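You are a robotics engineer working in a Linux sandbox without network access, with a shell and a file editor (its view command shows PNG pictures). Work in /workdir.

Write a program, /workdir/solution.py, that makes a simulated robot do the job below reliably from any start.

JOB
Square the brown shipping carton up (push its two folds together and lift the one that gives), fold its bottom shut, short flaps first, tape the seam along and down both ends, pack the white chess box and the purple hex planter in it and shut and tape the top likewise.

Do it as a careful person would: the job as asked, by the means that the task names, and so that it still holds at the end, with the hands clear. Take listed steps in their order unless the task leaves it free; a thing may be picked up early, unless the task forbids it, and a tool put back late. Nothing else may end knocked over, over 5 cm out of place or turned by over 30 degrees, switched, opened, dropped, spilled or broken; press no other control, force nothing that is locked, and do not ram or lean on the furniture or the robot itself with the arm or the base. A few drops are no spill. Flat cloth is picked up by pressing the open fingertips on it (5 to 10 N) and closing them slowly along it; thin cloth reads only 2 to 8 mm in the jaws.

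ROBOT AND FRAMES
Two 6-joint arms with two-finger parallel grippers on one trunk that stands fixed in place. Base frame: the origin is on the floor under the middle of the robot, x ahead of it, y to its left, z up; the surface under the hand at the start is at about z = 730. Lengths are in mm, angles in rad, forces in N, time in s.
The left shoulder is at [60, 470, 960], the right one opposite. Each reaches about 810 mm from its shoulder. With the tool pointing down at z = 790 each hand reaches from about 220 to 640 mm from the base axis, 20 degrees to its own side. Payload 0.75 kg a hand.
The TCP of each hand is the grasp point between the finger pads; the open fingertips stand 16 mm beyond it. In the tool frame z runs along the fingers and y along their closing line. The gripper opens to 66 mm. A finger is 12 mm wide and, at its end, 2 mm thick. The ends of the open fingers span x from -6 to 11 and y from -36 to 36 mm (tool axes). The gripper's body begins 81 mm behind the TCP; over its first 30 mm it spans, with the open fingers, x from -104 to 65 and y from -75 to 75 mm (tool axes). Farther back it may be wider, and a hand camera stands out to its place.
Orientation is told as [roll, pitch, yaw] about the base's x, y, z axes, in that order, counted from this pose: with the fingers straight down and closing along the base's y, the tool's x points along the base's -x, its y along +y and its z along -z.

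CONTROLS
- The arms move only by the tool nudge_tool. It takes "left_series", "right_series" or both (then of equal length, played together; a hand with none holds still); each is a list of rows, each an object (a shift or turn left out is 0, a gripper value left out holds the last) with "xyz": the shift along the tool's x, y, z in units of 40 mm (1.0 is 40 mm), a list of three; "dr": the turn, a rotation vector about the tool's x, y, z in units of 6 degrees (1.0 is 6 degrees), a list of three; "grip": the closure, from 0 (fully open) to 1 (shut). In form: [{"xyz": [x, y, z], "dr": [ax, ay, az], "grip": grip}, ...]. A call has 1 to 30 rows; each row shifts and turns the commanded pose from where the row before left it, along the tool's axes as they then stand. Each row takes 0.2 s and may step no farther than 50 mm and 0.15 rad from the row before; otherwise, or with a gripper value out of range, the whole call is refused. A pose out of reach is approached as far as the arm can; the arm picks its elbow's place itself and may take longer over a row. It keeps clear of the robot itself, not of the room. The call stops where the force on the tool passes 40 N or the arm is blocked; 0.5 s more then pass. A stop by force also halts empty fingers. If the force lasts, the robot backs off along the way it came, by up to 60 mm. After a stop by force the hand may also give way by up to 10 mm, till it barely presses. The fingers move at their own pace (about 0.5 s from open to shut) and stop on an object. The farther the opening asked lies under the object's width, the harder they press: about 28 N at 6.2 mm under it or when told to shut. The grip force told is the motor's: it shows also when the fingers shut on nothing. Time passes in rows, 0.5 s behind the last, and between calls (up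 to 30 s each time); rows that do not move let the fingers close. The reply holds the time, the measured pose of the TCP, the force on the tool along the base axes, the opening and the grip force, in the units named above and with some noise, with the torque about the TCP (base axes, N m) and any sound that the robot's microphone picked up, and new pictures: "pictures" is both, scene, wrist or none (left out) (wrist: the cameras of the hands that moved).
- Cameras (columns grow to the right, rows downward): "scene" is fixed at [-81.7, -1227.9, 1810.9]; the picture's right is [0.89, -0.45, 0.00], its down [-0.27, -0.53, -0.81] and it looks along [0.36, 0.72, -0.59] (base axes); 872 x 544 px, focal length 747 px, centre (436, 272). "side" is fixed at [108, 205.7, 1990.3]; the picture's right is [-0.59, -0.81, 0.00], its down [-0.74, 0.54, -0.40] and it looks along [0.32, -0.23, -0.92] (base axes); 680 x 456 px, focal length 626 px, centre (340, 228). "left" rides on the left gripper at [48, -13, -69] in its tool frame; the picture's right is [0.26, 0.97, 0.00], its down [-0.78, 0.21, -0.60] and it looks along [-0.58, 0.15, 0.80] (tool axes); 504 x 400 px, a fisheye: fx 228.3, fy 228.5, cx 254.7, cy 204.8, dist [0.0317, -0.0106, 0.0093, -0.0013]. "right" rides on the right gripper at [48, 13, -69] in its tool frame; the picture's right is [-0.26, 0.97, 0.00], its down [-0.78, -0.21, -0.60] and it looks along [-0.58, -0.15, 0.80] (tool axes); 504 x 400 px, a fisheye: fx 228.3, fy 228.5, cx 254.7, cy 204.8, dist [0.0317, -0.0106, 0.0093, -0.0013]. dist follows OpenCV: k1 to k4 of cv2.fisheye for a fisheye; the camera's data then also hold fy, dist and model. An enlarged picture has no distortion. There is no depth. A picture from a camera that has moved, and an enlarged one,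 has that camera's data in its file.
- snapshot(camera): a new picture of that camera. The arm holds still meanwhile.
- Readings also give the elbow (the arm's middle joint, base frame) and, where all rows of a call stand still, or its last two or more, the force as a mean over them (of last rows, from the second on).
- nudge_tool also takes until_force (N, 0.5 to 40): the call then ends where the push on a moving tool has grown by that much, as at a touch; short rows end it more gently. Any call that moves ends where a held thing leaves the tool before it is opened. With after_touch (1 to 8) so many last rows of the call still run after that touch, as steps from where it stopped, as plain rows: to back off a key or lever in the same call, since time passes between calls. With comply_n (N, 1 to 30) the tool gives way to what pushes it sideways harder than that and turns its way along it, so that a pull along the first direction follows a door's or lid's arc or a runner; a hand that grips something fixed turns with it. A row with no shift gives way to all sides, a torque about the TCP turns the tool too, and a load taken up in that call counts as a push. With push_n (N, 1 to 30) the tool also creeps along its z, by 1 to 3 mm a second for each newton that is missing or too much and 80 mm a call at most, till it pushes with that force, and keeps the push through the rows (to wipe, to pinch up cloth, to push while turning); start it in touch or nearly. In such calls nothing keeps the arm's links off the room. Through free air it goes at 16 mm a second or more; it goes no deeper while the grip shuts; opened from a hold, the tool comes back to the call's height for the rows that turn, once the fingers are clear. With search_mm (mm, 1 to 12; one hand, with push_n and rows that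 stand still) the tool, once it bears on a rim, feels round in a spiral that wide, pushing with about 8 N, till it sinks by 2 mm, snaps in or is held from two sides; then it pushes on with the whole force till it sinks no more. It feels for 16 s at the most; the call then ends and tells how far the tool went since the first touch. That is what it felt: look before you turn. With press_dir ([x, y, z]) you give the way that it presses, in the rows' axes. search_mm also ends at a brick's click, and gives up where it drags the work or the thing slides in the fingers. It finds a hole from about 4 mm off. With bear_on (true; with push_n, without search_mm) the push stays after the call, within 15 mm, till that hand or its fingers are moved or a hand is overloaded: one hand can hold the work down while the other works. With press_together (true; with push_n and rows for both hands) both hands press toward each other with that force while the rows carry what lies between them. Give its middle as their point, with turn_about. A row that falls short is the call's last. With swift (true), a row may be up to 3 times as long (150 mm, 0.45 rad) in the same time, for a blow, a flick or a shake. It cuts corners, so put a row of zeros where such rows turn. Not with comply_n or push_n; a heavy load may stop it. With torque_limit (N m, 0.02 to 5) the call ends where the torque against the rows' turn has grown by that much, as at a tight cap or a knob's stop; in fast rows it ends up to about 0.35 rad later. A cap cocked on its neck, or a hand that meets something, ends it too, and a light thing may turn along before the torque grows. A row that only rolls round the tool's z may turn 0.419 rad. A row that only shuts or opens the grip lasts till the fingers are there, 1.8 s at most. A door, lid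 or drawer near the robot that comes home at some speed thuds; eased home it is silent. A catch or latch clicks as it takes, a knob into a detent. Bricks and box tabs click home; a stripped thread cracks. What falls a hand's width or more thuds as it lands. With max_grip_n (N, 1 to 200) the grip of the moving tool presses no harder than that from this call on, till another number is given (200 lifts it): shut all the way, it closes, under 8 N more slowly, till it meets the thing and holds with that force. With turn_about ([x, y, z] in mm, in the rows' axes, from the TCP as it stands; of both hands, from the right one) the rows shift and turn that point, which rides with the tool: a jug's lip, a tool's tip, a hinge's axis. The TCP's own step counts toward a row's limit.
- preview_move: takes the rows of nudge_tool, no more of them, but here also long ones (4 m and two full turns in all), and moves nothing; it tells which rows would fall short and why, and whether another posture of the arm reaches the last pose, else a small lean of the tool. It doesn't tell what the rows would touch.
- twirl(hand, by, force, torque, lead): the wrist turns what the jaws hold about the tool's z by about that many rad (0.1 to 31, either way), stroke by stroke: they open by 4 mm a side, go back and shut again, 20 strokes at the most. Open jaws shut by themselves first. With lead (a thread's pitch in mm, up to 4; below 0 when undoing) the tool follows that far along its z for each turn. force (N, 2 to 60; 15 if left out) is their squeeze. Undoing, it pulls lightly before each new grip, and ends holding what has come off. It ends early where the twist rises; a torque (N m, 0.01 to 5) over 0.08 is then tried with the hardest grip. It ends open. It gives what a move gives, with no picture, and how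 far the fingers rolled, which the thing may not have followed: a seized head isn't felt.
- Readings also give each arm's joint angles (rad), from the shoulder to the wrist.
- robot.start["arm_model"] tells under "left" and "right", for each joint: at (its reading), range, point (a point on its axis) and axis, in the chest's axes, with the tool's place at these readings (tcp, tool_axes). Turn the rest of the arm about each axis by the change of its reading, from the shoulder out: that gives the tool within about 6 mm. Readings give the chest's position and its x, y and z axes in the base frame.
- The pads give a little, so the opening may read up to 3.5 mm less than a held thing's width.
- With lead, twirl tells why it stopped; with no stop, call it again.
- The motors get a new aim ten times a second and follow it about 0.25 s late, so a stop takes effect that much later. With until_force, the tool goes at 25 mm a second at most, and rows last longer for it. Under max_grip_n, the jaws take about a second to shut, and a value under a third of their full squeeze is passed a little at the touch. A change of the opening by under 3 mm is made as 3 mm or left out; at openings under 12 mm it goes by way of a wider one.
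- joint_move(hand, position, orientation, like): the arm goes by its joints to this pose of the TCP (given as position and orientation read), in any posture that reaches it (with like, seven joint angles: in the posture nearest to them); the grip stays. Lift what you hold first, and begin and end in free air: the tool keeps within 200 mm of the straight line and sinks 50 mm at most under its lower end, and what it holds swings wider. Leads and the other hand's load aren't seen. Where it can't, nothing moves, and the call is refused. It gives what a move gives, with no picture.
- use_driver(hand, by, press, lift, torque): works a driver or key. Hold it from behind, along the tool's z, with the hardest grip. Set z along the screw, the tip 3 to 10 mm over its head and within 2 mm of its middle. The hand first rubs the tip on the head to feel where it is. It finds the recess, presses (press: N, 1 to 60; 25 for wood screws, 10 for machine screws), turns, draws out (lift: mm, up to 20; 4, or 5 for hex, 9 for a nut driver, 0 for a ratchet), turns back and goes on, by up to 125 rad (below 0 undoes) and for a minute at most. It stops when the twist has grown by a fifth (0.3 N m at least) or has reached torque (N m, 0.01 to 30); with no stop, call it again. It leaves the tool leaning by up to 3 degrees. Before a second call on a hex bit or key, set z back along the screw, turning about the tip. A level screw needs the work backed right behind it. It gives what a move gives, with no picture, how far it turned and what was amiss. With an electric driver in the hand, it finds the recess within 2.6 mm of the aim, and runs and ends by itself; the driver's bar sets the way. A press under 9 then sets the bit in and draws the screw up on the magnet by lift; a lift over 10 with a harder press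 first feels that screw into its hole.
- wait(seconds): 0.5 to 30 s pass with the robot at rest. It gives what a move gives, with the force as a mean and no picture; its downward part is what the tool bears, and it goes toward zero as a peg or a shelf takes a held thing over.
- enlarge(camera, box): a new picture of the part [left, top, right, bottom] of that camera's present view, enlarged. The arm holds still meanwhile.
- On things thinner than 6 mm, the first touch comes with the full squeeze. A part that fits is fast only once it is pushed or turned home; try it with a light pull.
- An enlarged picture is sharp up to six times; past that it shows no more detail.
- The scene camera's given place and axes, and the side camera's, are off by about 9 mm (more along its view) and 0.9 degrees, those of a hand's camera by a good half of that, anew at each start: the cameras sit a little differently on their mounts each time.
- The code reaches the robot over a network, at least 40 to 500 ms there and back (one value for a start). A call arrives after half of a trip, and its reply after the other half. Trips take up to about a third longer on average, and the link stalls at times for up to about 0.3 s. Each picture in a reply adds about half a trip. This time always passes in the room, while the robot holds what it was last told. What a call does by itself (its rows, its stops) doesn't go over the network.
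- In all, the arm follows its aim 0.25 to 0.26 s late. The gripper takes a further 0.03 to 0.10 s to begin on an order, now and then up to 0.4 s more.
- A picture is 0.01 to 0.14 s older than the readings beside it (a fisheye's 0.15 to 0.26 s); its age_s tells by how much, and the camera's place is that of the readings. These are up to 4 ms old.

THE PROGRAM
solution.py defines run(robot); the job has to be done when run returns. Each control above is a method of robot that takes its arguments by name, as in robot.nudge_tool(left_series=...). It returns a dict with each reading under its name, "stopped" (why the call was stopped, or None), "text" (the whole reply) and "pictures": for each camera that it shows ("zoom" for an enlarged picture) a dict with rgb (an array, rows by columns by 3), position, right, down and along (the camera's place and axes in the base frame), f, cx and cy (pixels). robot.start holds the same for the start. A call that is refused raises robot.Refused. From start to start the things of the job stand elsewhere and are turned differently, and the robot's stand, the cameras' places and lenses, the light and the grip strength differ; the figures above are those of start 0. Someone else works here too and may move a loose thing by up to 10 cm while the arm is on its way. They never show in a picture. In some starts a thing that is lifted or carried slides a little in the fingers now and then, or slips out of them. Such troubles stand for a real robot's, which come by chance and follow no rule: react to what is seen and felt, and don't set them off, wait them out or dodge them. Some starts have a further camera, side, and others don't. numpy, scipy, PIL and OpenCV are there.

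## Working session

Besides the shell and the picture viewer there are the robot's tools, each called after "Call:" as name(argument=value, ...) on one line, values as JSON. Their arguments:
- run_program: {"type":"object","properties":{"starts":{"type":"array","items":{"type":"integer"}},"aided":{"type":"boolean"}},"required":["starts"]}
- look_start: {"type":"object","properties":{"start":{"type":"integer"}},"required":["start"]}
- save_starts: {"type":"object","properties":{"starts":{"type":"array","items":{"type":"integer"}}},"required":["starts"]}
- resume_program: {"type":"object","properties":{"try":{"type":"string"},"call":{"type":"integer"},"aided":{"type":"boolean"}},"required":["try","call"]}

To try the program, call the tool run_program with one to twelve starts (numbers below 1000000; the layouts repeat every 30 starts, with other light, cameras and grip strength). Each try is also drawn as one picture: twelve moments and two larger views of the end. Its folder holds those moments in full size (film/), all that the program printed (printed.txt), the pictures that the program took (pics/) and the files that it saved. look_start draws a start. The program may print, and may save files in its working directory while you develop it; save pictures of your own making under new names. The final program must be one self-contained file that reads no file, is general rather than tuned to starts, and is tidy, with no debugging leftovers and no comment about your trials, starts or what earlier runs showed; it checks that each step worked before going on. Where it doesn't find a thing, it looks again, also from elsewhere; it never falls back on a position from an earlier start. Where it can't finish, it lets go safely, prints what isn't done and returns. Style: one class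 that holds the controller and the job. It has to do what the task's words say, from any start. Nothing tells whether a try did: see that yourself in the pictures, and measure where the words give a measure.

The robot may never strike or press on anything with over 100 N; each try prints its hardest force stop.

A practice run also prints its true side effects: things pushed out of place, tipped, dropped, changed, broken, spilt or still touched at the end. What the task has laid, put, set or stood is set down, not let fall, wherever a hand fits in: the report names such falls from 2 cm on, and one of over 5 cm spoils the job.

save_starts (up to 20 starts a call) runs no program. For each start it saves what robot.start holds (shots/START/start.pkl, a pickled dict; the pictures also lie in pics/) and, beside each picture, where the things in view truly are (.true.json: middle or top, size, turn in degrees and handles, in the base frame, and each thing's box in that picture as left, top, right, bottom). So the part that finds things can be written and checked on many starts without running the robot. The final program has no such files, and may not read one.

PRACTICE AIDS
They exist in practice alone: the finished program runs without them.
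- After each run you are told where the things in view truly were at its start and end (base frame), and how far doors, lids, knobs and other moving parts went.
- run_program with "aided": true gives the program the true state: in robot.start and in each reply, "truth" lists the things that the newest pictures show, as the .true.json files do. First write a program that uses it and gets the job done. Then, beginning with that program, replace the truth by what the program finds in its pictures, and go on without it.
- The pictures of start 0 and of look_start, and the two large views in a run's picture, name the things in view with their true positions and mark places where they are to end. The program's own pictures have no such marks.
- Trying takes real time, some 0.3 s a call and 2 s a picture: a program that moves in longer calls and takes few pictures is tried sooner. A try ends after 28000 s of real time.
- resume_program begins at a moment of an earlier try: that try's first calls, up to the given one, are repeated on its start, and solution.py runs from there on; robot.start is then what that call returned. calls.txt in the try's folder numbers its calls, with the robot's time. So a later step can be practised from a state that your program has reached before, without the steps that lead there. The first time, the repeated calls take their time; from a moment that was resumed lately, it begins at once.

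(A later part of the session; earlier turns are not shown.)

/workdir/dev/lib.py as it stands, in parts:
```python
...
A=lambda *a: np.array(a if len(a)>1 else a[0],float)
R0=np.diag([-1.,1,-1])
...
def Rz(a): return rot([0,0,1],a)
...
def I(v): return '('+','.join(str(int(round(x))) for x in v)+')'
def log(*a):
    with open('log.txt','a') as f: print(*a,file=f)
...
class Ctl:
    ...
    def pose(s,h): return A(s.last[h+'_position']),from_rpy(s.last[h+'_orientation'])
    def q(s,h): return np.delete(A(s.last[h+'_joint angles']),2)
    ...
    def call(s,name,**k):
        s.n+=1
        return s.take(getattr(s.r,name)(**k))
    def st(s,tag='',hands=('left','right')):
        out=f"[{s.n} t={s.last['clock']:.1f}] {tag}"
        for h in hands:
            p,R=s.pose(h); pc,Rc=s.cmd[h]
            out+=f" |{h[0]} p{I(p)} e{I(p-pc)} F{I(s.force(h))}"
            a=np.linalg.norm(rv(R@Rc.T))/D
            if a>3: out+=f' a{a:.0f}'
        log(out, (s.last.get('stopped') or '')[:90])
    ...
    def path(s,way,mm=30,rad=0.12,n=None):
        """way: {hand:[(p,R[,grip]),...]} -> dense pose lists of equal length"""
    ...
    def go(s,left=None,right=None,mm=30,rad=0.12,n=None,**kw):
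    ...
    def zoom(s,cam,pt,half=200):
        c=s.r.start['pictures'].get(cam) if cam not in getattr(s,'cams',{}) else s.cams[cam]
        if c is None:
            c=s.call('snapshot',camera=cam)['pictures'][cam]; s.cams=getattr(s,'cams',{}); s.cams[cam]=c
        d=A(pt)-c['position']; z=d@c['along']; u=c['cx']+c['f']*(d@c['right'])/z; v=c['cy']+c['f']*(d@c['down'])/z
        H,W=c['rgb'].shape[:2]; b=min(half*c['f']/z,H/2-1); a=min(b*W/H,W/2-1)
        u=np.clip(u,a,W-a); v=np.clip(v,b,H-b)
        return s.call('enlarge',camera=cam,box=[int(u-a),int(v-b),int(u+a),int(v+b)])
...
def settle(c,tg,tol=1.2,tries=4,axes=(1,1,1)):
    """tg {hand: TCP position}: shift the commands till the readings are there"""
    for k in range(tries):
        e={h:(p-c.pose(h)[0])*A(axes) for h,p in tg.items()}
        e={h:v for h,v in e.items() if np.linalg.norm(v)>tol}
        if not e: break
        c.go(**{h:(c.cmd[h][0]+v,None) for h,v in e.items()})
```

```bash
cd /workdir; tools/lg | sed 's/B\[.*\] c/c/'
```

```text
hr8: touch 5.1 -1.0 hov8.6 |z-0,13 g351 F4 u0 w2.0 |z-0,13 g336 F4 u0 w2.0 |z-0,22 g333 F2 u0 w2.0 |z-0,36 g329 F3 u0 w2.0 |z-0,66 g325 F0 u0 w2.0
hr6: touch 5.3 -1.3 hov5.9 |z0,10 g351 F3 u0 w2.0 |z0,13 g336 F4 u0 w2.0 |z0,21 g332 F2 u0 w2.0 |z0,36 g328 F2 u0 w2.0 |z0,65 g323 F2 u0 w2.0
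hr10: touch 5.2 -1.2 hov10.6 |z-0,16 g344 F5 u0 w2.0 |z-0,18 g329 F4 u0 w2.0 |z-0,26 g327 F1 u0 w2.0 |z-0,40 g322 F2 u0 w2.0 |z-0,69 g317 F2 u0 w2.0
hr7: touch 5.3 -1.3 hov6.9 |z-0,12 g347 F4 u0 w2.0 |z-0,13 g331 F5 u0 w2.0 |z-0,21 g329 F2 u0 w2.0 |z-0,37 g325 F2 u0 w2.0 |z-0,66 g319 F2 u0 w2.0
[61 t=80.0] arc 35 w2 c(377,-135,736) u(-17,-99,0) v(99,-17,0) |l p(410,46,756) e(3,-3,2) F(1,-1,2) |r p(354,-260,806) e(0,1,4) F(-4,-2,4) 
[62 t=81.6] arc 50 w2 c(377,-136,736) u(-17,-99,0) v(99,-17,0) |l p(409,46,757) e(1,-5,1) F(2,-2,1) |r p(356,-237,828) e(-3,-1,-2) F(-1,-1,-5) 
[63 t=83.2] arc 65 w2 c(377,-136,736) u(-17,-99,0) v(99,-17,0) |l p(410,48,763) e(2,-5,4) F(2,-2,2) |r p(362,-206,850) e(-1,-1,-2) F(-1,-2,-3) 
[64 t=84.8] arc 80 w2 c(377,-136,736) u(-17,-99,0) v(99,-17,0) |l p(409,47,763) e(1,-6,4) F(2,-2,3) |r p(368,-172,860) e(-1,-2,-3) F(-1,-3,-3) 
[65 t=86.6] arc 95 w2 c(377,-136,736) u(-17,-99,0) v(99,-17,0) |l p(408,47,763) e(0,-6,4) F(1,-2,3) |r p(375,-141,868) e(1,-1,3) F(-6,-5,2) 
[66 t=88.0] arc 105 w2 c(377,-136,736) u(-17,-99,0) v(99,-17,0) |l p(409,47,763) e(1,-6,4) F(2,-1,2) |r p(378,-121,869) e(0,-2,4) F(-6,-6,0) 
[67 t=90.7] left off w2 c(377,-136,736) u(-17,-99,0) v(99,-17,0) |l p(417,109,812) e(-1,-4,-7) F(8,-6,-6) |r p(378,-120,869) e(0,-1,4) F(-5,-6,1) 
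[69 t=94.1] arc 120 w2 c(377,-136,736) u(-17,-99,0) v(99,-17,0) |l p(435,206,873) e(0,-5,-6) F(8,-2,-6) |r p(383,-100,859) e(1,-3,3) F(-7,-7,1) 
[70 t=95.7] arc 130 w2 c(377,-136,736) u(-17,-99,0) v(99,-17,0) |l p(435,207,873) e(0,-5,-6) F(8,-2,-4) |r p(386,-83,849) e(1,-4,3) F(-6,-8,1) 
[71 t=97.2] arc 140 w2 c(377,-136,736) u(-17,-99,0) v(99,-17,0) |l p(435,207,873) e(-1,-4,-6) F(7,-2,-4) |r p(389,-66,834) e(1,-3,3) F(-8,-8,2) 
[72 t=98.6] arc 150 w2 c(377,-136,736) u(-17,-99,0) v(99,-17,0) |l p(434,207,874) e(-1,-4,-5) F(7,-2,-5) |r p(392,-52,818) e(2,-3,3) F(-8,-9,2) 
[73 t=99.9] arc 160 w2 c(377,-136,736) u(-17,-99,0) v(99,-17,0) |l p(434,207,874) e(-1,-4,-5) F(7,-3,-4) |r p(395,-42,798) e(3,-3,2) F(-9,-11,2) 
[75 t=104.8] back w2 c(377,-136,736) u(-17,-99,0) v(99,-17,0) |l p(434,207,874) e(-1,-4,-5) F(6,-2,-3) |r p(374,-144,865) e(0,3,-1) F(6,6,-3) 
[76 t=107.6] off1 w2 c(377,-136,736) u(-17,-99,0) v(99,-17,0) |l p(434,207,874) e(-1,-4,-5) F(5,-2,-4) |r p(364,-203,936) e(1,3,1) F(7,5,-3) 
[77 t=111.4] wait w2 c(377,-136,736) u(-17,-99,0) v(99,-17,0) |l p(434,208,875) e(-1,-4,-4) F(4,-2,-5) |r p(363,-204,936) e(0,3,1) F(6,3,-4) 
```

```bash
cd /workdir; ls; cat dev/lib.py; cat dev/steps.py; cat solution.py
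```

```text
dev
pics
runs
shots
solution.py
start0
tools
view
import numpy as np, json, time, pickle, os
from scipy.spatial.transform import Rotation as Rot
np.set_printoptions(precision=2, suppress=True, linewidth=200)
A=lambda *a: np.array(a if len(a)>1 else a[0],float)
R0=np.diag([-1.,1,-1])
D=np.pi/180
def unit(v): v=np.asarray(v,float); return v/np.linalg.norm(v)
def rot(axis,ang): return Rot.from_rotvec(unit(axis)*ang).as_matrix()
def Rz(a): return rot([0,0,1],a)
def Ry(a): return rot([0,1,0],a)
def Rx(a): return rot([1,0,0],a)
def from_rpy(o): return Rot.from_euler('xyz',o).as_matrix()@R0
def to_rpy(R): return Rot.from_matrix(R@R0).as_euler('xyz')
def rv(R): return Rot.from_matrix(R).as_rotvec()
def frame(z,y):
    z=unit(z); y=np.asarray(y,float); y=unit(y-z*(y@z)); return np.column_stack([np.cross(y,z),y,z])
SH={'left':A(60,470,960),'right':A(60,-470,960)}
LO=A(-3.054,-1.815,0.035,-3.054,-1.832,-3.054); HI=A(3.054,1.2217,3.106,3.054,2.199,3.054)
L1,L2,L3,OFF=305.94,300.,200.,0.1974
def fk(h,q):
    s=1 if h=='right' else -1
    R=Rz(s*q[0]); el=SH[h]+R@Ry(q[1]+OFF)@A(0,0,L1)
    R=R@Ry(q[1]+q[2]); w=el+R@A(0,0,L2)
    R=R@Rz(s*q[3])@Ry(q[4])@Rz(s*q[5])
    return w+R[:,2]*L3,R,el,w
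def ik(h,p,R,near=None):
    s=1 if h=='right' else -1
    w=p-R[:,2]*L3-SH[h]; az=np.arctan2(w[1],w[0]); r=np.hypot(w[0],w[1]); d=np.linalg.norm(w)
    c=(d*d-L1*L1-L2*L2)/(2*L1*L2)
    if abs(c)>1: return None
    e=np.arccos(c); a=np.arctan2(r,w[2])-np.arctan2(L2*np.sin(e),L1+L2*np.cos(e))
    q2=a-OFF; q3=e+OFF
    M=(Rz(az)@Ry(q2+q3)).T@R
    b=np.arccos(np.clip(M[2,2],-1,1)); al=np.arctan2(M[1,2],M[0,2]); ga=np.arctan2(M[2,1],-M[2,0])
    wrap=lambda x:(x+np.pi)%(2*np.pi)-np.pi
    sols=[A(s*az,q2,q3,s*al,b,s*ga),A(s*az,q2,q3,s*wrap(al+np.pi),-b,s*wrap(ga+np.pi))]
    if near is None: return sols[0]
    return min(sols,key=lambda q:np.abs(q-near).sum())
def margin(q): return -9 if q is None else min((q-LO).min(),(HI-q).min())
def short(n): return n.replace('brown shipping carton ','').replace(' flap','')
Z=A(0,0,1); X=A(1,0,0); Y=A(0,1,0)
def I(v): return '('+','.join(str(int(round(x))) for x in v)+')'
def log(*a):
    with open('log.txt','a') as f: print(*a,file=f)
def tip(p,R,g=None): return (p-R[:,2]*16,R,g)
def true_box(t):
    th=2.
    for k in ('left wall','right wall'):
        if k in t: th=t[k]['now']
    if 'back wall' in t: th=180-t['back wall']['now']
    a=th*D; d=A(np.cos(a),0,np.sin(a)); n=A(-np.sin(a),0,np.cos(a))
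    W={'front':(A(105,0,0),-Z,50.5),'left':(70*d,n,46.6),'right':(210*X+70*d,-n,46.6),'back':(140*d+105*X,Z,50.5)}
    P=[];Q=[]
    for k,(cc,o,hh) in W.items():
        nm='brown shipping carton' if k=='front' else k+' wall'
        if nm in t: P.append(cc+1.9*o); Q.append(t[nm]['centre'])
        for e,sg in (('bottom',-1),('top',1)):
            f=t.get(k+' '+e)
            if f:
                ph=f['now']*D; pv=cc+1.9*o+sg*hh*Y
                P.append(pv); Q.append(f['pivot']); P.append(pv+35.3*(sg*np.cos(ph)*Y-np.sin(ph)*o)); Q.append(f['centre'])
    if len(P)<3: return A(0,0,0),X,Y,Z,th
    P=A(P);Q=A(Q); R=Rot.align_vectors(Q-Q.mean(0),P-P.mean(0))[0].as_matrix()
    return Q.mean(0)+R@(105*X+70*d-P.mean(0)),R[:,0],R[:,1],R[:,2],th
def geo(c):
    cc,u,v,w=c.box(); th=c.theta(); C=cc+105*u-70*(np.cos(th*D)*u+np.sin(th*D)*w); C[2]=730
    v=unit(v*A(1,1,0)); return C,np.cross(v,Z),v,th
class Ctl:
    def __init__(s,robot):
        s.r=robot; s.last=dict(robot.start); s.truth={}; s.take(robot.start); s.n=0
        s.cmd={h:s.pose(h) for h in SH}; s.t0=time.time()
    def take(s,r):
        for k,v in r.items():
            if k!='pictures': s.last[k]=v
        for t in r.get('truth',[]) or []: s.truth[short(t['name'])]=t
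        if r.get('truth'): s.fresh={short(t['name']):t for t in r['truth']}
        s.pics=r.get('pictures',{}) or {}
        return r
    def pose(s,h): return A(s.last[h+'_position']),from_rpy(s.last[h+'_orientation'])
    def q(s,h): return np.delete(A(s.last[h+'_joint angles']),2)
    def force(s,h): return A(s.last[h+'_force'])
    def call(s,name,**k):
        s.n+=1
        return s.take(getattr(s.r,name)(**k))
    def st(s,tag='',hands=('left','right')):
        out=f"[{s.n} t={s.last['clock']:.1f}] {tag}"
        for h in hands:
            p,R=s.pose(h); pc,Rc=s.cmd[h]
            out+=f" |{h[0]} p{I(p)} e{I(p-pc)} F{I(s.force(h))}"
            a=np.linalg.norm(rv(R@Rc.T))/D
            if a>3: out+=f' a{a:.0f}'
        log(out, (s.last.get('stopped') or '')[:90])
    def angles(s):
        g=lambda k:f"{s.truth[k]['now']:.0f}" if k in s.fresh else '?'
        return f'w{s.theta():.0f}'+' B['+' '.join(g(k+' bottom') for k in ('left','right','front','back'))+'] T['+' '.join(g(k+' top') for k in ('left','right','front','back'))+']'
    def box(s):
        """true centre and axes (u: left->right, v: bottom->top, w: front->back)"""
        return true_box(s.fresh)[:4]
    def theta(s): return true_box(s.fresh)[4]
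    def bs(s,tag):
        c,u,v,w=s.box(); s.st(f"{tag} {s.angles()} c{I(c)} u{I(u*100)} v{I(v*100)}")
    def path(s,way,mm=30,rad=0.12,n=None):
        """way: {hand:[(p,R[,grip]),...]} -> dense pose lists of equal length"""
        out={h:[] for h in way}; cur={h:s.cmd[h] for h in way}
        for i in range(max(len(w) for w in way.values())):
            tg={h:(w[i] if i<len(w) and w[i] is not None else cur[h]) for h,w in way.items()}
            tg={h:((cur[h][0] if t[0] is None else A(t[0])),(cur[h][1] if t[1] is None else t[1]))+tuple(t[2:]) for h,t in tg.items()}
            k=n or max(1,*[int(np.ceil(max(np.linalg.norm(t[0]-cur[h][0])/mm,np.linalg.norm(rv(cur[h][1].T@t[1]))/rad)-1e-6)) for h,t in tg.items()])
            for h,t in tg.items():
                p0,Ra=cur[h][:2]; w=rv(Ra.T@t[1])
                for j in range(1,k+1):
                    out[h].append((p0+(t[0]-p0)*j/k,Ra@Rot.from_rotvec(w*j/k).as_matrix())+tuple(t[2:]))
                cur[h]=t[:2]
        return out
    def rows(s,start,poses):
        p,R=start; rows=[]
        for t in poses:
            row={'xyz':(R.T@(t[0]-p)/40).tolist(),'dr':(rv(R.T@t[1])/(6*D)).tolist()}
            if len(t)>2 and t[2] is not None: row['grip']=float(t[2])
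            rows.append(row); p,R=t[:2]
        return rows
    def go(s,left=None,right=None,mm=30,rad=0.12,n=None,**kw):
        way={h:(w if isinstance(w,list) else [w]) for h,w in (('left',left),('right',right)) if w is not None}
        P=s.path(way,mm,rad,n); N=len(next(iter(P.values())))
        for i in range(0,N,30):
            a={h+'_series':s.rows(s.cmd[h],P[h][i:i+30]) for h in P}
            k=dict(kw)
            if i+30<N: k.pop('pictures',None)
            r=s.call('nudge_tool',**a,**k)
            for h in P: s.cmd[h]=P[h][i:i+30][-1][:2]
            if r['stopped']:
                for h in P: s.cmd[h]=s.pose(h)
                break
        return r
    def zoom(s,cam,pt,half=200):
        c=s.r.start['pictures'].get(cam) if cam not in getattr(s,'cams',{}) else s.cams[cam]
        if c is None:
            c=s.call('snapshot',camera=cam)['pictures'][cam]; s.cams=getattr(s,'cams',{}); s.cams[cam]=c
        d=A(pt)-c['position']; z=d@c['along']; u=c['cx']+c['f']*(d@c['right'])/z; v=c['cy']+c['f']*(d@c['down'])/z
        H,W=c['rgb'].shape[:2]; b=min(half*c['f']/z,H/2-1); a=min(b*W/H,W/2-1)
        u=np.clip(u,a,W-a); v=np.clip(v,b,H-b)
        return s.call('enlarge',camera=cam,box=[int(u-a),int(v-b),int(u+a),int(v+b)])
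def lowz(p,R,w=0):
    """height of the fingertips' lowest corner"""
    return min((p+R@A(x,y,16))[2] for x in (-6,11) for y in (-w/2-2,w/2+2))
def touch(c,hands,z0=730):
    """lower the hands till each rests lightly on the surface; gives the read height of its lowest corner there"""
    out={}; lag={}
    for h in hands: lag[h]=(c.pose(h)[0]-c.cmd[h][0])[2]
    for k in range(12):
        todo=[h for h in hands if h not in out]
        if not todo: break
        before={h:c.pose(h)[0][2] for h in todo}
        c.go(**{h:(c.cmd[h][0]-Z*4,None) for h in todo})
        for h in todo:
            if before[h]-c.pose(h)[0][2]<1.8 and (c.pose(h)[0]-c.cmd[h][0])[2]>2:
                out[h]=lowz(*c.pose(h),c.last[h+'_width'])-z0
    return out
def settle(c,tg,tol=1.2,tries=4,axes=(1,1,1)):
    """tg {hand: TCP position}: shift the commands till the readings are there"""
    for k in range(tries):
        e={h:(p-c.pose(h)[0])*A(axes) for h,p in tg.items()}
        e={h:v for h,v in e.items() if np.linalg.norm(v)>tol}
        if not e: break
        c.go(**{h:(c.cmd[h][0]+v,None) for h,v in e.items()})
from lib import *
def square(c,top=160):
    for hr in (8,6,10,7):
        C,u,v,a0=geo(c); B=C+u*140; Aa=C-u*210
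        RL=lambda t:frame(u*np.sin(t)-Z*np.cos(t),v)
        RR=lambda t:frame(-u*np.sin(t)-Z*np.cos(t),-u*np.cos(t)+Z*np.sin(t))
        def low(p,t=0.45): R=RR(t); return tip(p+R[:,1]*34,R,0)
        c.go(left=tip(Aa-u*15+Z*40,RL(.35),1),right=low(B+u*20+Z*40))
        c.go(left=tip(Aa-u*15+Z*15,RL(.35),1),right=low(B+u*20+Z*12),mm=15)
        t=touch(c,('left','right'))
        tz=lambda h:lowz(*c.pose(h),c.last[h+'_width'])-730-t[h]
        r=c.pose('right')[0]+Z*hr
        c.go(right=(c.cmd['right'][0]+Z*(8+hr)-u*15,None)); settle(c,{'right':r},axes=(0,0,1),tol=.8)
        gap=lambda:(c.pose('right')[0]+c.pose('right')[1]@A(0,-33,16)-c.pose('left')[0]-16*c.pose('left')[1][:,2])@u
        o=f"hr{hr}: touch {t['left']:.1f} {t['right']:.1f} hov{tz('right'):.1f}"
        r=c.cmd['right'][0]
        for d,z in ((20,0),(35,0),(40,15),(45,30),(50,60)):
            if c.theta()>12: break
            rr=c.go(right=(r-u*d+Z*z,None),mm=10); o+=f" |z{tz('left'):.0f},{tz('right'):.0f} g{gap():.0f} F{c.force('right')@u:.0f} u{c.box()[1][2]*100:.0f} w{c.theta():.1f}"+('STOP' if rr['stopped'] else '')
        log(o)
        if c.theta()>5: break
        c.go(left=(c.cmd['left'][0]+Z*20,None),right=[(r+u*5+Z*10,None),(r+u*35+Z*10,None)],mm=10)
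    pl=c.pose('left')[0]+16*c.pose('left')[1][:,2]; Aa=pl*A(1,1,0)+Z*730+u*5; C=Aa+u*210
    def vee(a,t,d=0):
        Bc=C+u*(140*np.cos(a*D)-d)+Z*(4+140*np.sin(a*D)); R=RR(t)
        dep=min(33/np.tan(a*D/2),35)
        return tip(Bc+R[:,2]*(dep-4),R,0)
    for a,tl in ((35,.5),(50,.7),(65,.85),(80,.9),(95,.9),(105,.9)):
        c.go(left=tip(Aa+u*0+Z*(t['left']+(tl-.35)*25),RL(tl),1),right=vee(a,min(0.45+a*D*.4,np.pi/2-a*D/2),8),mm=10); c.bs(f'arc {a}')
    c.go(left=(c.cmd['left'][0]-u*60+Z*60,None),mm=10); c.bs('left off')
    c.go(left=(c.cmd['left'][0]-u*100+Z*60,None),mm=20)
    for a in np.arange(120,top+1,10):
        c.go(right=vee(a,np.pi/2-a*D/2),mm=10); c.bs(f'arc {a}')
    c.zoom('side',C+Z*30,200)
    c.go(right=[vee(a,np.pi/2-a*D/2) for a in (150,140,125,110,95)],mm=10); c.bs('back')
    c.go(right=(c.cmd['right'][0]+u*60+Z*70,None),mm=10); c.bs('off1')
    c.call('wait',seconds=3); c.bs('wait')
import sys; sys.path.insert(0,'/workdir/dev')
from steps import *
def run(robot):
    c=Ctl(robot); square(c)
```

View /workdir/start0/pics/000_scene.png

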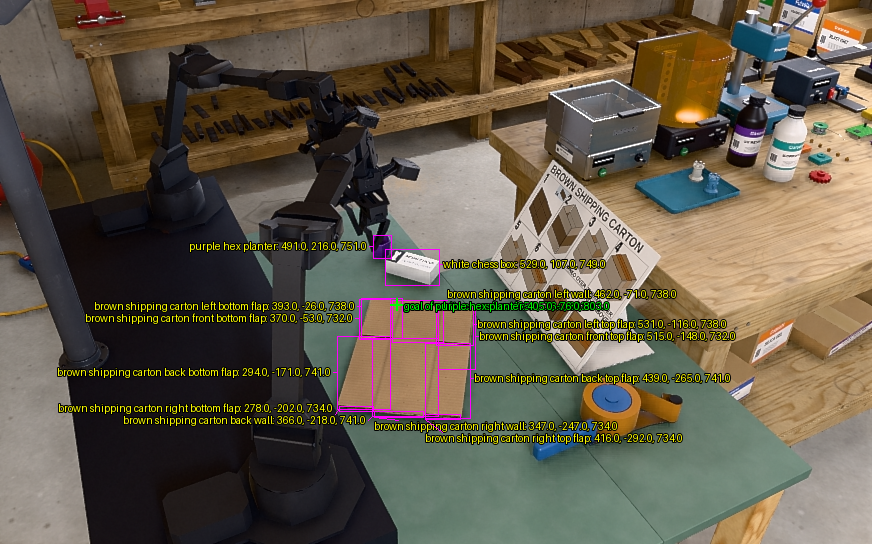

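View /workdir/start0/pics/000_side.png

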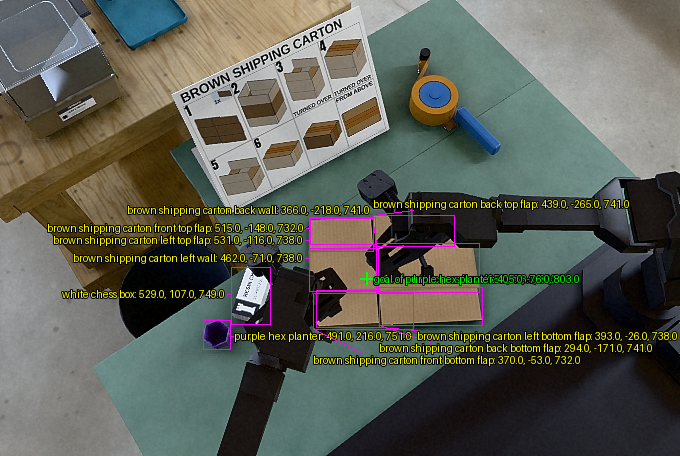

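View /workdir/runs/003_start0/pics/002_zoom.png

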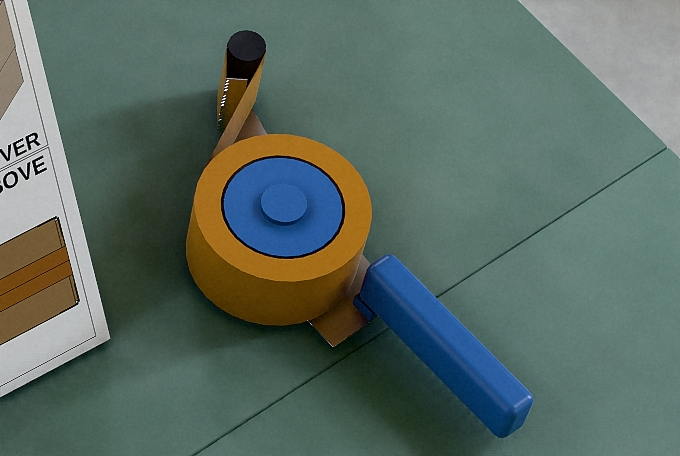

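View /workdir/runs/003_start0/pics/003_zoom.png

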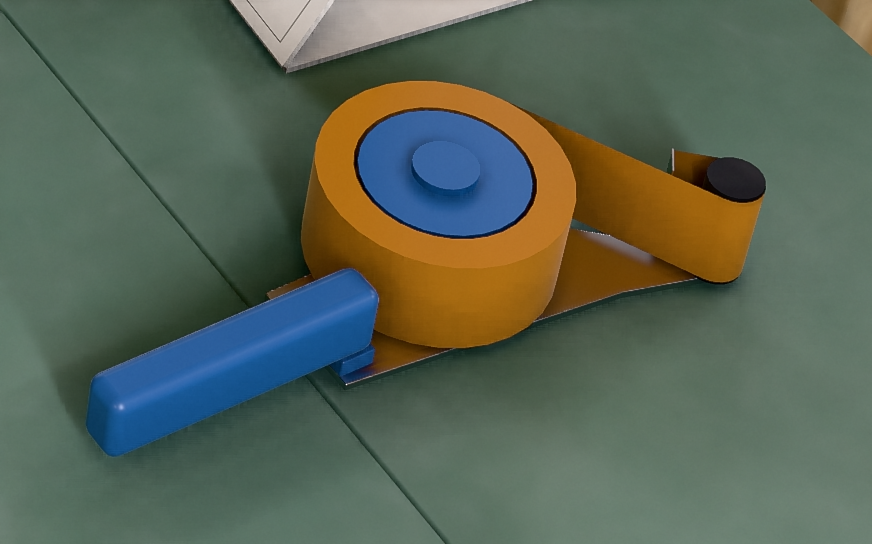

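```bash
cd /workdir; cat runs/003_start0/pics/002_zoom.json; echo; cat runs/003_start0/pics/003_zoom.json; echo; python3 - <<'E'
import json,glob
for s in range(30):
    for f in glob.glob(f'shots/{s}/pics/*.true.json'):
        d=json.load(open(f))
        th=d if isinstance(d,list) else d.get('things',d)
        g=[t for t in th if 'gun' in t['name']]
        if g:
            print(s,{k:v for k,v in g[0].items() if k not in('box','name')}); break
E
cat tools/mont.py; cat tools/lg; nproc; free -g
```

```text
{"position": [108.0, 205.7, 1990.3], "right": [-0.5886, -0.8084, 0.0], "down": [-0.7413, 0.5397, -0.3989], "along": [0.3225, -0.2348, -0.917], "f": 2380.4, "cx": -78.0, "cy": 714.4, "age_s": 0.102}
{"position": [-81.7, -1227.9, 1810.9], "right": [0.8924, -0.4512, 0.0], "down": [-0.2677, -0.5295, -0.805], "along": [0.3632, 0.7184, -0.5933], "f": 3387.8, "cx": -352.8, "cy": -398.9, "age_s": 0.099}
4 {'centre': [580.0, -558.0, 759.0], 'size': [307.0, 125.0, 58.0], 'yaw': -1.0, 'tilt': 0, 'foot_top_z': [730.0, 788.0], 'handles': [[487.0, -573.0, 759.0]]}
9 {'centre': [637.0, -548.0, 759.0], 'size': [307.0, 125.0, 58.0], 'yaw': -17.0, 'tilt': 0, 'foot_top_z': [730.0, 788.0], 'handles': [[543.0, -538.0, 759.0]]}
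11 {'centre': [571.0, -665.0, 759.0], 'size': [307.0, 125.0, 58.0], 'yaw': -22.0, 'tilt': 0, 'foot_top_z': [730.0, 788.0], 'handles': [[478.0, -646.0, 759.0]]}
13 {'centre': [573.0, -593.0, 759.0], 'size': [307.0, 125.0, 58.0], 'yaw': -3.0, 'tilt': 0, 'foot_top_z': [730.0, 788.0], 'handles': [[479.0, -606.0, 759.0]]}
19 {'centre': [610.0, -497.0, 759.0], 'size': [307.0, 125.0, 58.0], 'yaw': 0.0, 'tilt': 0, 'foot_top_z': [730.0, 788.0], 'handles': [[517.0, -514.0, 759.0]]}
21 {'centre': [597.0, -594.0, 759.0], 'size': [307.0, 125.0, 58.0], 'yaw': -23.0, 'tilt': 0, 'foot_top_z': [730.0, 788.0], 'handles': [[504.0, -573.0, 759.0]]}
28 {'centre': [617.0, -535.0, 759.0], 'size': [307.0, 125.0, 58.0], 'yaw': -16.0, 'tilt': 0, 'foot_top_z': [730.0, 788.0], 'handles': [[522.0, -526.0, 759.0]]}
#!/usr/bin/env python3
"""mont.py RUN [pattern ...] [-c cols] [-w cellwidth]: montage of a run's pictures -> view/a.png"""
import sys, glob, os, re
from PIL import Image, ImageDraw
a=sys.argv[1:]; cols=3; w=480; out='view/a.png'; pats=[]; lo=-1; hi=1e9
while a:
    x=a.pop(0)
    if x=='-c': cols=int(a.pop(0))
    elif x=='-w': w=int(a.pop(0))
    elif x=='-o': out=a.pop(0)
    elif x=='-r': lo=int(a.pop(0)); hi=int(a.pop(0))
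    else: pats.append(x)
run=pats.pop(0)
d=sorted(glob.glob('/workdir/runs/*'))[-1] if run=='L' else sorted(glob.glob(f'/workdir/runs/{run}*'))[0]
fs=[]
for p in pats or ['']:
    fs+=sorted(glob.glob(f'{d}/{p}') if '/' in p else glob.glob(f'{d}/pics/*{p}*.png'))
def num(f):
    m=re.match(r'\d+',os.path.basename(f)); return int(m.group()) if m else 0
fs=[f for f in fs if lo<=num(f)<=hi]
ims=[Image.open(f).convert('RGB') for f in fs]
ims=[i.resize((w,int(i.height*w/i.width)),Image.LANCZOS) for i in ims]
h=max(i.height for i in ims); rows=(len(ims)+cols-1)//cols
W=Image.new('RGB',(w*min(cols,len(ims)),h*rows))
for j,(f,i) in enumerate(zip(fs,ims)):
    ImageDraw.Draw(i).text((3,2),os.path.basename(f)[:-4],fill=(255,255,0))
    W.paste(i,((j%cols)*w,(j//cols)*h))
W.save('/workdir/'+out); print(d,len(fs),W.size)
#!/bin/bash
d=$(ls -d /workdir/runs/${1:-}* | tail -1); cat $d/log.txt
2
               total        used        free      shared  buff/cache   available
Mem:               3           0           3           0           0           3
Swap:              0           0           0
```

```bash
cd /workdir; cat > /tmp/g.py <<'E'
import json,numpy as np
np.set_printoptions(precision=1,suppress=True)
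def cam(f): return json.load(open(f))
a=cam('runs/003_start0/pics/002_zoom.json'); b=cam('runs/003_start0/pics/003_zoom.json')
def hit(c,u,v,z):
    d=np.array(c['along'])+np.array(c['right'])*(u-c['cx'])/c['f']+np.array(c['down'])*(v-c['cy'])/c['f']
    p=np.array(c['position']); return p+d*(z-p[2])/d[2]
P={'hub':((284,203),(446,165),788),'roller':((246,47),(736,179),784),'blade':((227,79),(673,150),783),
'h_end_l':((506,414),(91,379),774),'h_end_r':((532,396),(119,405),774),'h_front_l':((368,266),(350,268),774),'h_front_r':((392,255),(378,293),774),
'plate_c':((333,347),(267,294),733),'roll_r':((372,203),(576,182),781),'roll_l':((196,195),(315,160),781)}
for c,i in ((a,0),(b,1)):
    o=hit(c,*P['hub'][i],788)
    print('hub',o)
    for k,v in P.items(): print('  ',k,hit(c,*v[i],v[2])-o)
E
python3 /tmp/g.py; python3 -c "
from PIL import Image
a=Image.open('/workdir/runs/003_start0/pics/002_zoom.png').crop((180,10,330,170)).resize((600,640),Image.LANCZOS)
b=Image.open('/workdir/runs/003_start0/pics/003_zoom.png').crop((580,110,780,323)).resize((600,640),Image.LANCZOS)
w=Image.new('RGB',(1200,640)); w.paste(a,(0,0)); w.paste(b,(600,0)); w.save('/workdir/view/a.png')"
```

```text
hub [ 675.3 -479.4  788. ]
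   hub [0. 0. 0.]
   roller [107.2 -58.3  -4. ]
   blade [ 95.5 -33.5  -5. ]
   h_end_l [-186.1  -18.4  -14. ]
   h_end_r [-185.9  -39.   -14. ]
   h_front_l [-58.9 -19.9 -14. ]
   h_front_r [-61.5 -36.8 -14. ]
   plate_c [-74.5  12.4 -55. ]
   roll_r [-28.4 -47.5  -7. ]
   roll_l [39.6 35.8 -7. ]
hub [ 662.4 -491.1  788. ]
   hub [0. 0. 0.]
   roller [105.3 -57.8  -4. ]
   blade [ 93.9 -32.4  -5. ]
   h_end_l [-186.2  -20.3  -14. ]
   h_end_r [-183.6  -36.2  -14. ]
   h_front_l [-60.5 -18.8 -14. ]
   h_front_r [-58.4 -34.9 -14. ]
   plate_c [-73.3  13.4 -55. ]
   roll_r [ 47.3 -27.2  -7. ]
   roll_l [-42.1  32.1  -7. ]
```

View /workdir/view/a.png

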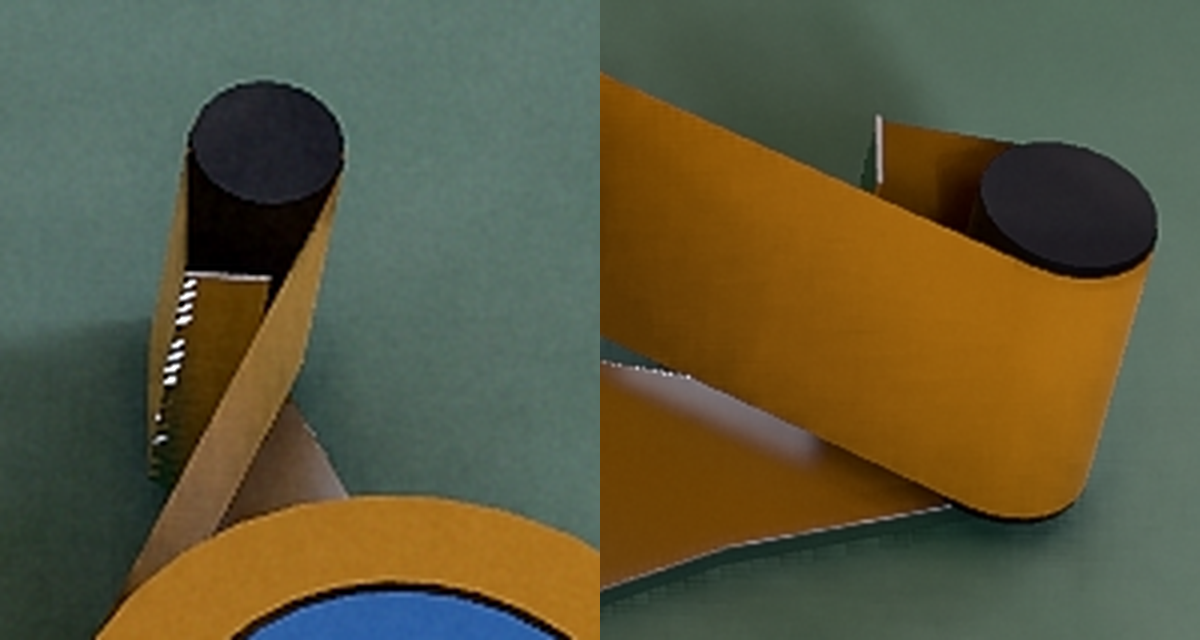

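```bash
cd /workdir
cat > dev/gun.py <<'E'
from lib import *
GRIP=A(-84,-28,24); ROLLER=A(106,-58,27)
def gunR(n,t,phi):
    gx=np.cos(phi*D)*n+np.sin(phi*D)*t; gy=np.sin(phi*D)*n-np.cos(phi*D)*t
    return np.column_stack([gx,gy,np.cross(gx,gy)])
def gunpose(p,n,t,phi):
    G=gunR(n,t,phi); return (p+G@(GRIP-ROLLER),G@R0)
def roller(p,R): return p+R@R0@(ROLLER-GRIP)
def pick_gun(c):
    g=c.truth['blue tape gun']; G=Rz(g['yaw']*D); hub=A(g['centre'])+G@A(29.7,9.6,0); hub[2]=730
    p=hub+G@GRIP; R=G@R0
    c.go(right=[(c.cmd['right'][0]*A(1,1,0)+Z*1020,None),(p+Z*150,R,.15),(p+Z*60,R)],pictures='wrist')
    settle(c,{'right':p+Z*60},axes=(1,1,0))
    c.go(right=(c.cmd['right'][0]-Z*62,None),mm=15); c.st('down',['right'])
    c.go(right=(None,None,1),pictures='wrist'); log('w',c.last['right_width'],c.last['right_grip_force'])
    return p,R
E
cat > solution.py <<'E'
import sys; sys.path.insert(0,'/workdir/dev')
from gun import *
def run(robot):
    c=Ctl(robot)
    c.call('snapshot',camera='scene'); c.call('snapshot',camera='side'); log(sorted(c.truth))
    c.go(left=(A(300,300,1050),None))
    p,R=pick_gun(c)
    def rep(tag):
        g=c.truth['blue tape gun']; c.st(f"{tag} rol{I(roller(*c.pose('right')))} w{c.last['right_width']:.1f} T{A(c.last['right_torque'])}",['right'])
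    c.go(right=(p+Z*120,R),mm=15,pictures='both'); rep('lift'); log(c.truth['blue tape gun'])
    n,t=-Z,-X; P=A(440,-180,741+11.5)
    c.go(right=[(A(480,-400,980),R),gunpose(P+Z*60,n,t,-10)],pictures='both'); rep('up'); log(c.truth['blue tape gun'],c.q('right'))
    for z in (30,15,8,2,-4):
        c.go(right=gunpose(P+Z*z,n,t,-10),mm=10); rep(f'z{z}')
    c.call('snapshot',camera='right'); c.zoom('scene',P,150)
    for d in (15,30,60,90):
        c.go(right=gunpose(P-Z*4+t*d,n,t,-10),mm=8); rep(f'd{d}')
    c.call('snapshot',camera='right'); c.zoom('scene',P,150); c.zoom('side',P,150); log(sorted(c.fresh))
    for ph,z,d in ((10,0,90),(30,0,90),(45,15,90),(60,40,85),(70,50,90),(70,50,120)):
        c.go(right=gunpose(P+Z*z+t*d,n,t,ph),mm=15); rep(f'ph{ph}'); log(c.last['text'][-200:] if 'sound' in c.last['text'] else '')
        c.zoom('scene',P,150)
    c.go(right=(c.cmd['right'][0]+Z*50,None),pictures='both'); rep('off'); c.zoom('scene',P,150); log(c.last['text'])
E
```

```text
(no output)
```

Call:
run_program(starts=[0], aided=true)

```text
start 0: the program crashed; ended at 2 s after 3 calls; force stops 0; side effects: none; picture: runs/016_start0/film.png
truly, at the start (base frame, mm): white chess box middle [529.0, 107.0, 749.0], turned -51.0 degrees; brown shipping carton inside top [405.0, -76.0, 803.0], turned -123.0 degrees; purple hex planter middle [491.0, 216.0, 751.0], turned -12.0 degrees; brown shipping carton back bottom flap middle [294.0, -171.0, 741.0], turned to 0.0 degrees (shut 90.0, open 0.0); brown shipping carton front bottom flap middle [370.0, -53.0, 732.0], turned to 0.0 degrees (shut 90.0, open 0.0); brown shipping carton left bottom flap middle [393.0, -26.0, 738.0], turned to 0.0 degrees (shut 90.0, open 0.0); brown shipping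 carton back wall middle [366.0, -218.0, 741.0], turned to 178.0 degrees (shut 90.0, open 0.0); brown shipping carton right bottom flap middle [278.0, -202.0, 734.0], turned to -0.0 degrees (shut 90.0, open 0.0); brown shipping carton left wall middle [462.0, -71.0, 738.0], turned to 2.0 degrees (shut 90.0, open 0.0); brown shipping carton right wall middle [347.0, -247.0, 734.0], turned to 2.0 degrees (shut 90.0, open 0.0); brown shipping carton back top flap middle [439.0, -265.0, 741.0], turned to 0.0 degrees (shut 90.0, open 0.0); brown shipping carton front top flap middle [515.0, -148.0, 732.0], turned to 0.0 degrees (shut 90.0, open 0.0); brown shipping carton left top flap middle [531.0, -116.0, 738.0], turned to 0.0 degrees (shut 90.0, open 0.0); brown shipping carton right top flap middle [416.0, -292.0, 734.0], turned to -0.0 degrees (shut 90.0, open 0.0)
truly, at the end (base frame, mm): white chess box middle [529.0, 107.0, 749.0], turned -51.0 degrees; brown shipping carton inside top [405.0, -76.0, 803.0], turned -123.0 degrees; purple hex planter middle [491.0, 216.0, 751.0], turned -12.0 degrees; brown shipping carton back bottom flap middle [294.0, -171.0, 741.0], turned to 0.0 degrees (shut 90.0, open 0.0); brown shipping carton front bottom flap middle [370.0, -53.0, 732.0], turned to 0.0 degrees (shut 90.0, open 0.0); brown shipping carton left bottom flap middle [393.0, -26.0, 738.0], turned to 0.0 degrees (shut 90.0, open 0.0); brown shipping carton back wall middle [366.0, -218.0, 741.0], turned to 178.0 degrees (shut 90.0, open 0.0); brown shipping carton right bottom flap middle [278.0, -202.0, 734.0], turned to -0.0 degrees (shut 90.0, open 0.0); brown shipping carton left wall middle [462.0, -71.0, 738.0], turned to 2.0 degrees (shut 90.0, open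 0.0); brown shipping carton right wall middle [347.0, -247.0, 734.0], turned to 2.0 degrees (shut 90.0, open 0.0); brown shipping carton back top flap middle [439.0, -265.0, 741.0], turned to 0.0 degrees (shut 90.0, open 0.0); brown shipping carton front top flap middle [515.0, -148.0, 732.0], turned to 0.0 degrees (shut 90.0, open 0.0); brown shipping carton left top flap middle [531.0, -116.0, 738.0], turned to 0.0 degrees (shut 90.0, open 0.0); brown shipping carton right top flap middle [416.0, -292.0, 734.0], turned to -0.0 degrees (shut 90.0, open 0.0)
truly, parts that move: brown shipping carton back bottom flap turns from 90 (shut) to 0 (open) degrees: 0 at the start, 0 to 0 on the way, 0 at the end; brown shipping carton front bottom flap turns from 90 (shut) to 0 (open) degrees: 0 at the start, 0 to 0 on the way, 0 at the end; brown shipping carton left bottom flap turns from 90 (shut) to 0 (open) degrees: 0 at the start, 0 to 0 on the way, 0 at the end; brown shipping carton back wall turns from 90 (shut) to 0 (open) degrees: 178 at the start, 178 to 178 on the way, 178 at the end; brown shipping carton right bottom flap turns from 90 (shut) to 0 (open) degrees: -0 at the start, -0 to -0 on the way, -0 at the end; brown shipping carton left wall turns from 90 (shut) to 0 (open) degrees: 2 at the start, 2 to 2 on the way, 2 at the end; brown shipping carton right wall turns from 90 (shut) to 0 (open) degrees: 2 at the start, 2 to 2 on the way, 2 at the end; brown shipping carton back top flap turns from 90 (shut) to 0 (open) degrees: 0 at the start, 0 to 0 on the way, 0 at the end
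Traceback (most recent call last):
  File "solution.py", line 7, in run
    p,R=pick_gun(c)
        ~~~~~~~~^^^
  File "/workdir/dev/gun.py", line 10, in pick_gun
    g=c.truth['blue tape gun']; G=Rz(g['yaw']*D); hub=A(g['centre'])+G@A(29.7,9.6,0); hub[2]=730
      ~~~~~~~^^^^^^^^^^^^^^^^^
KeyError: 'blue tape gun'
```

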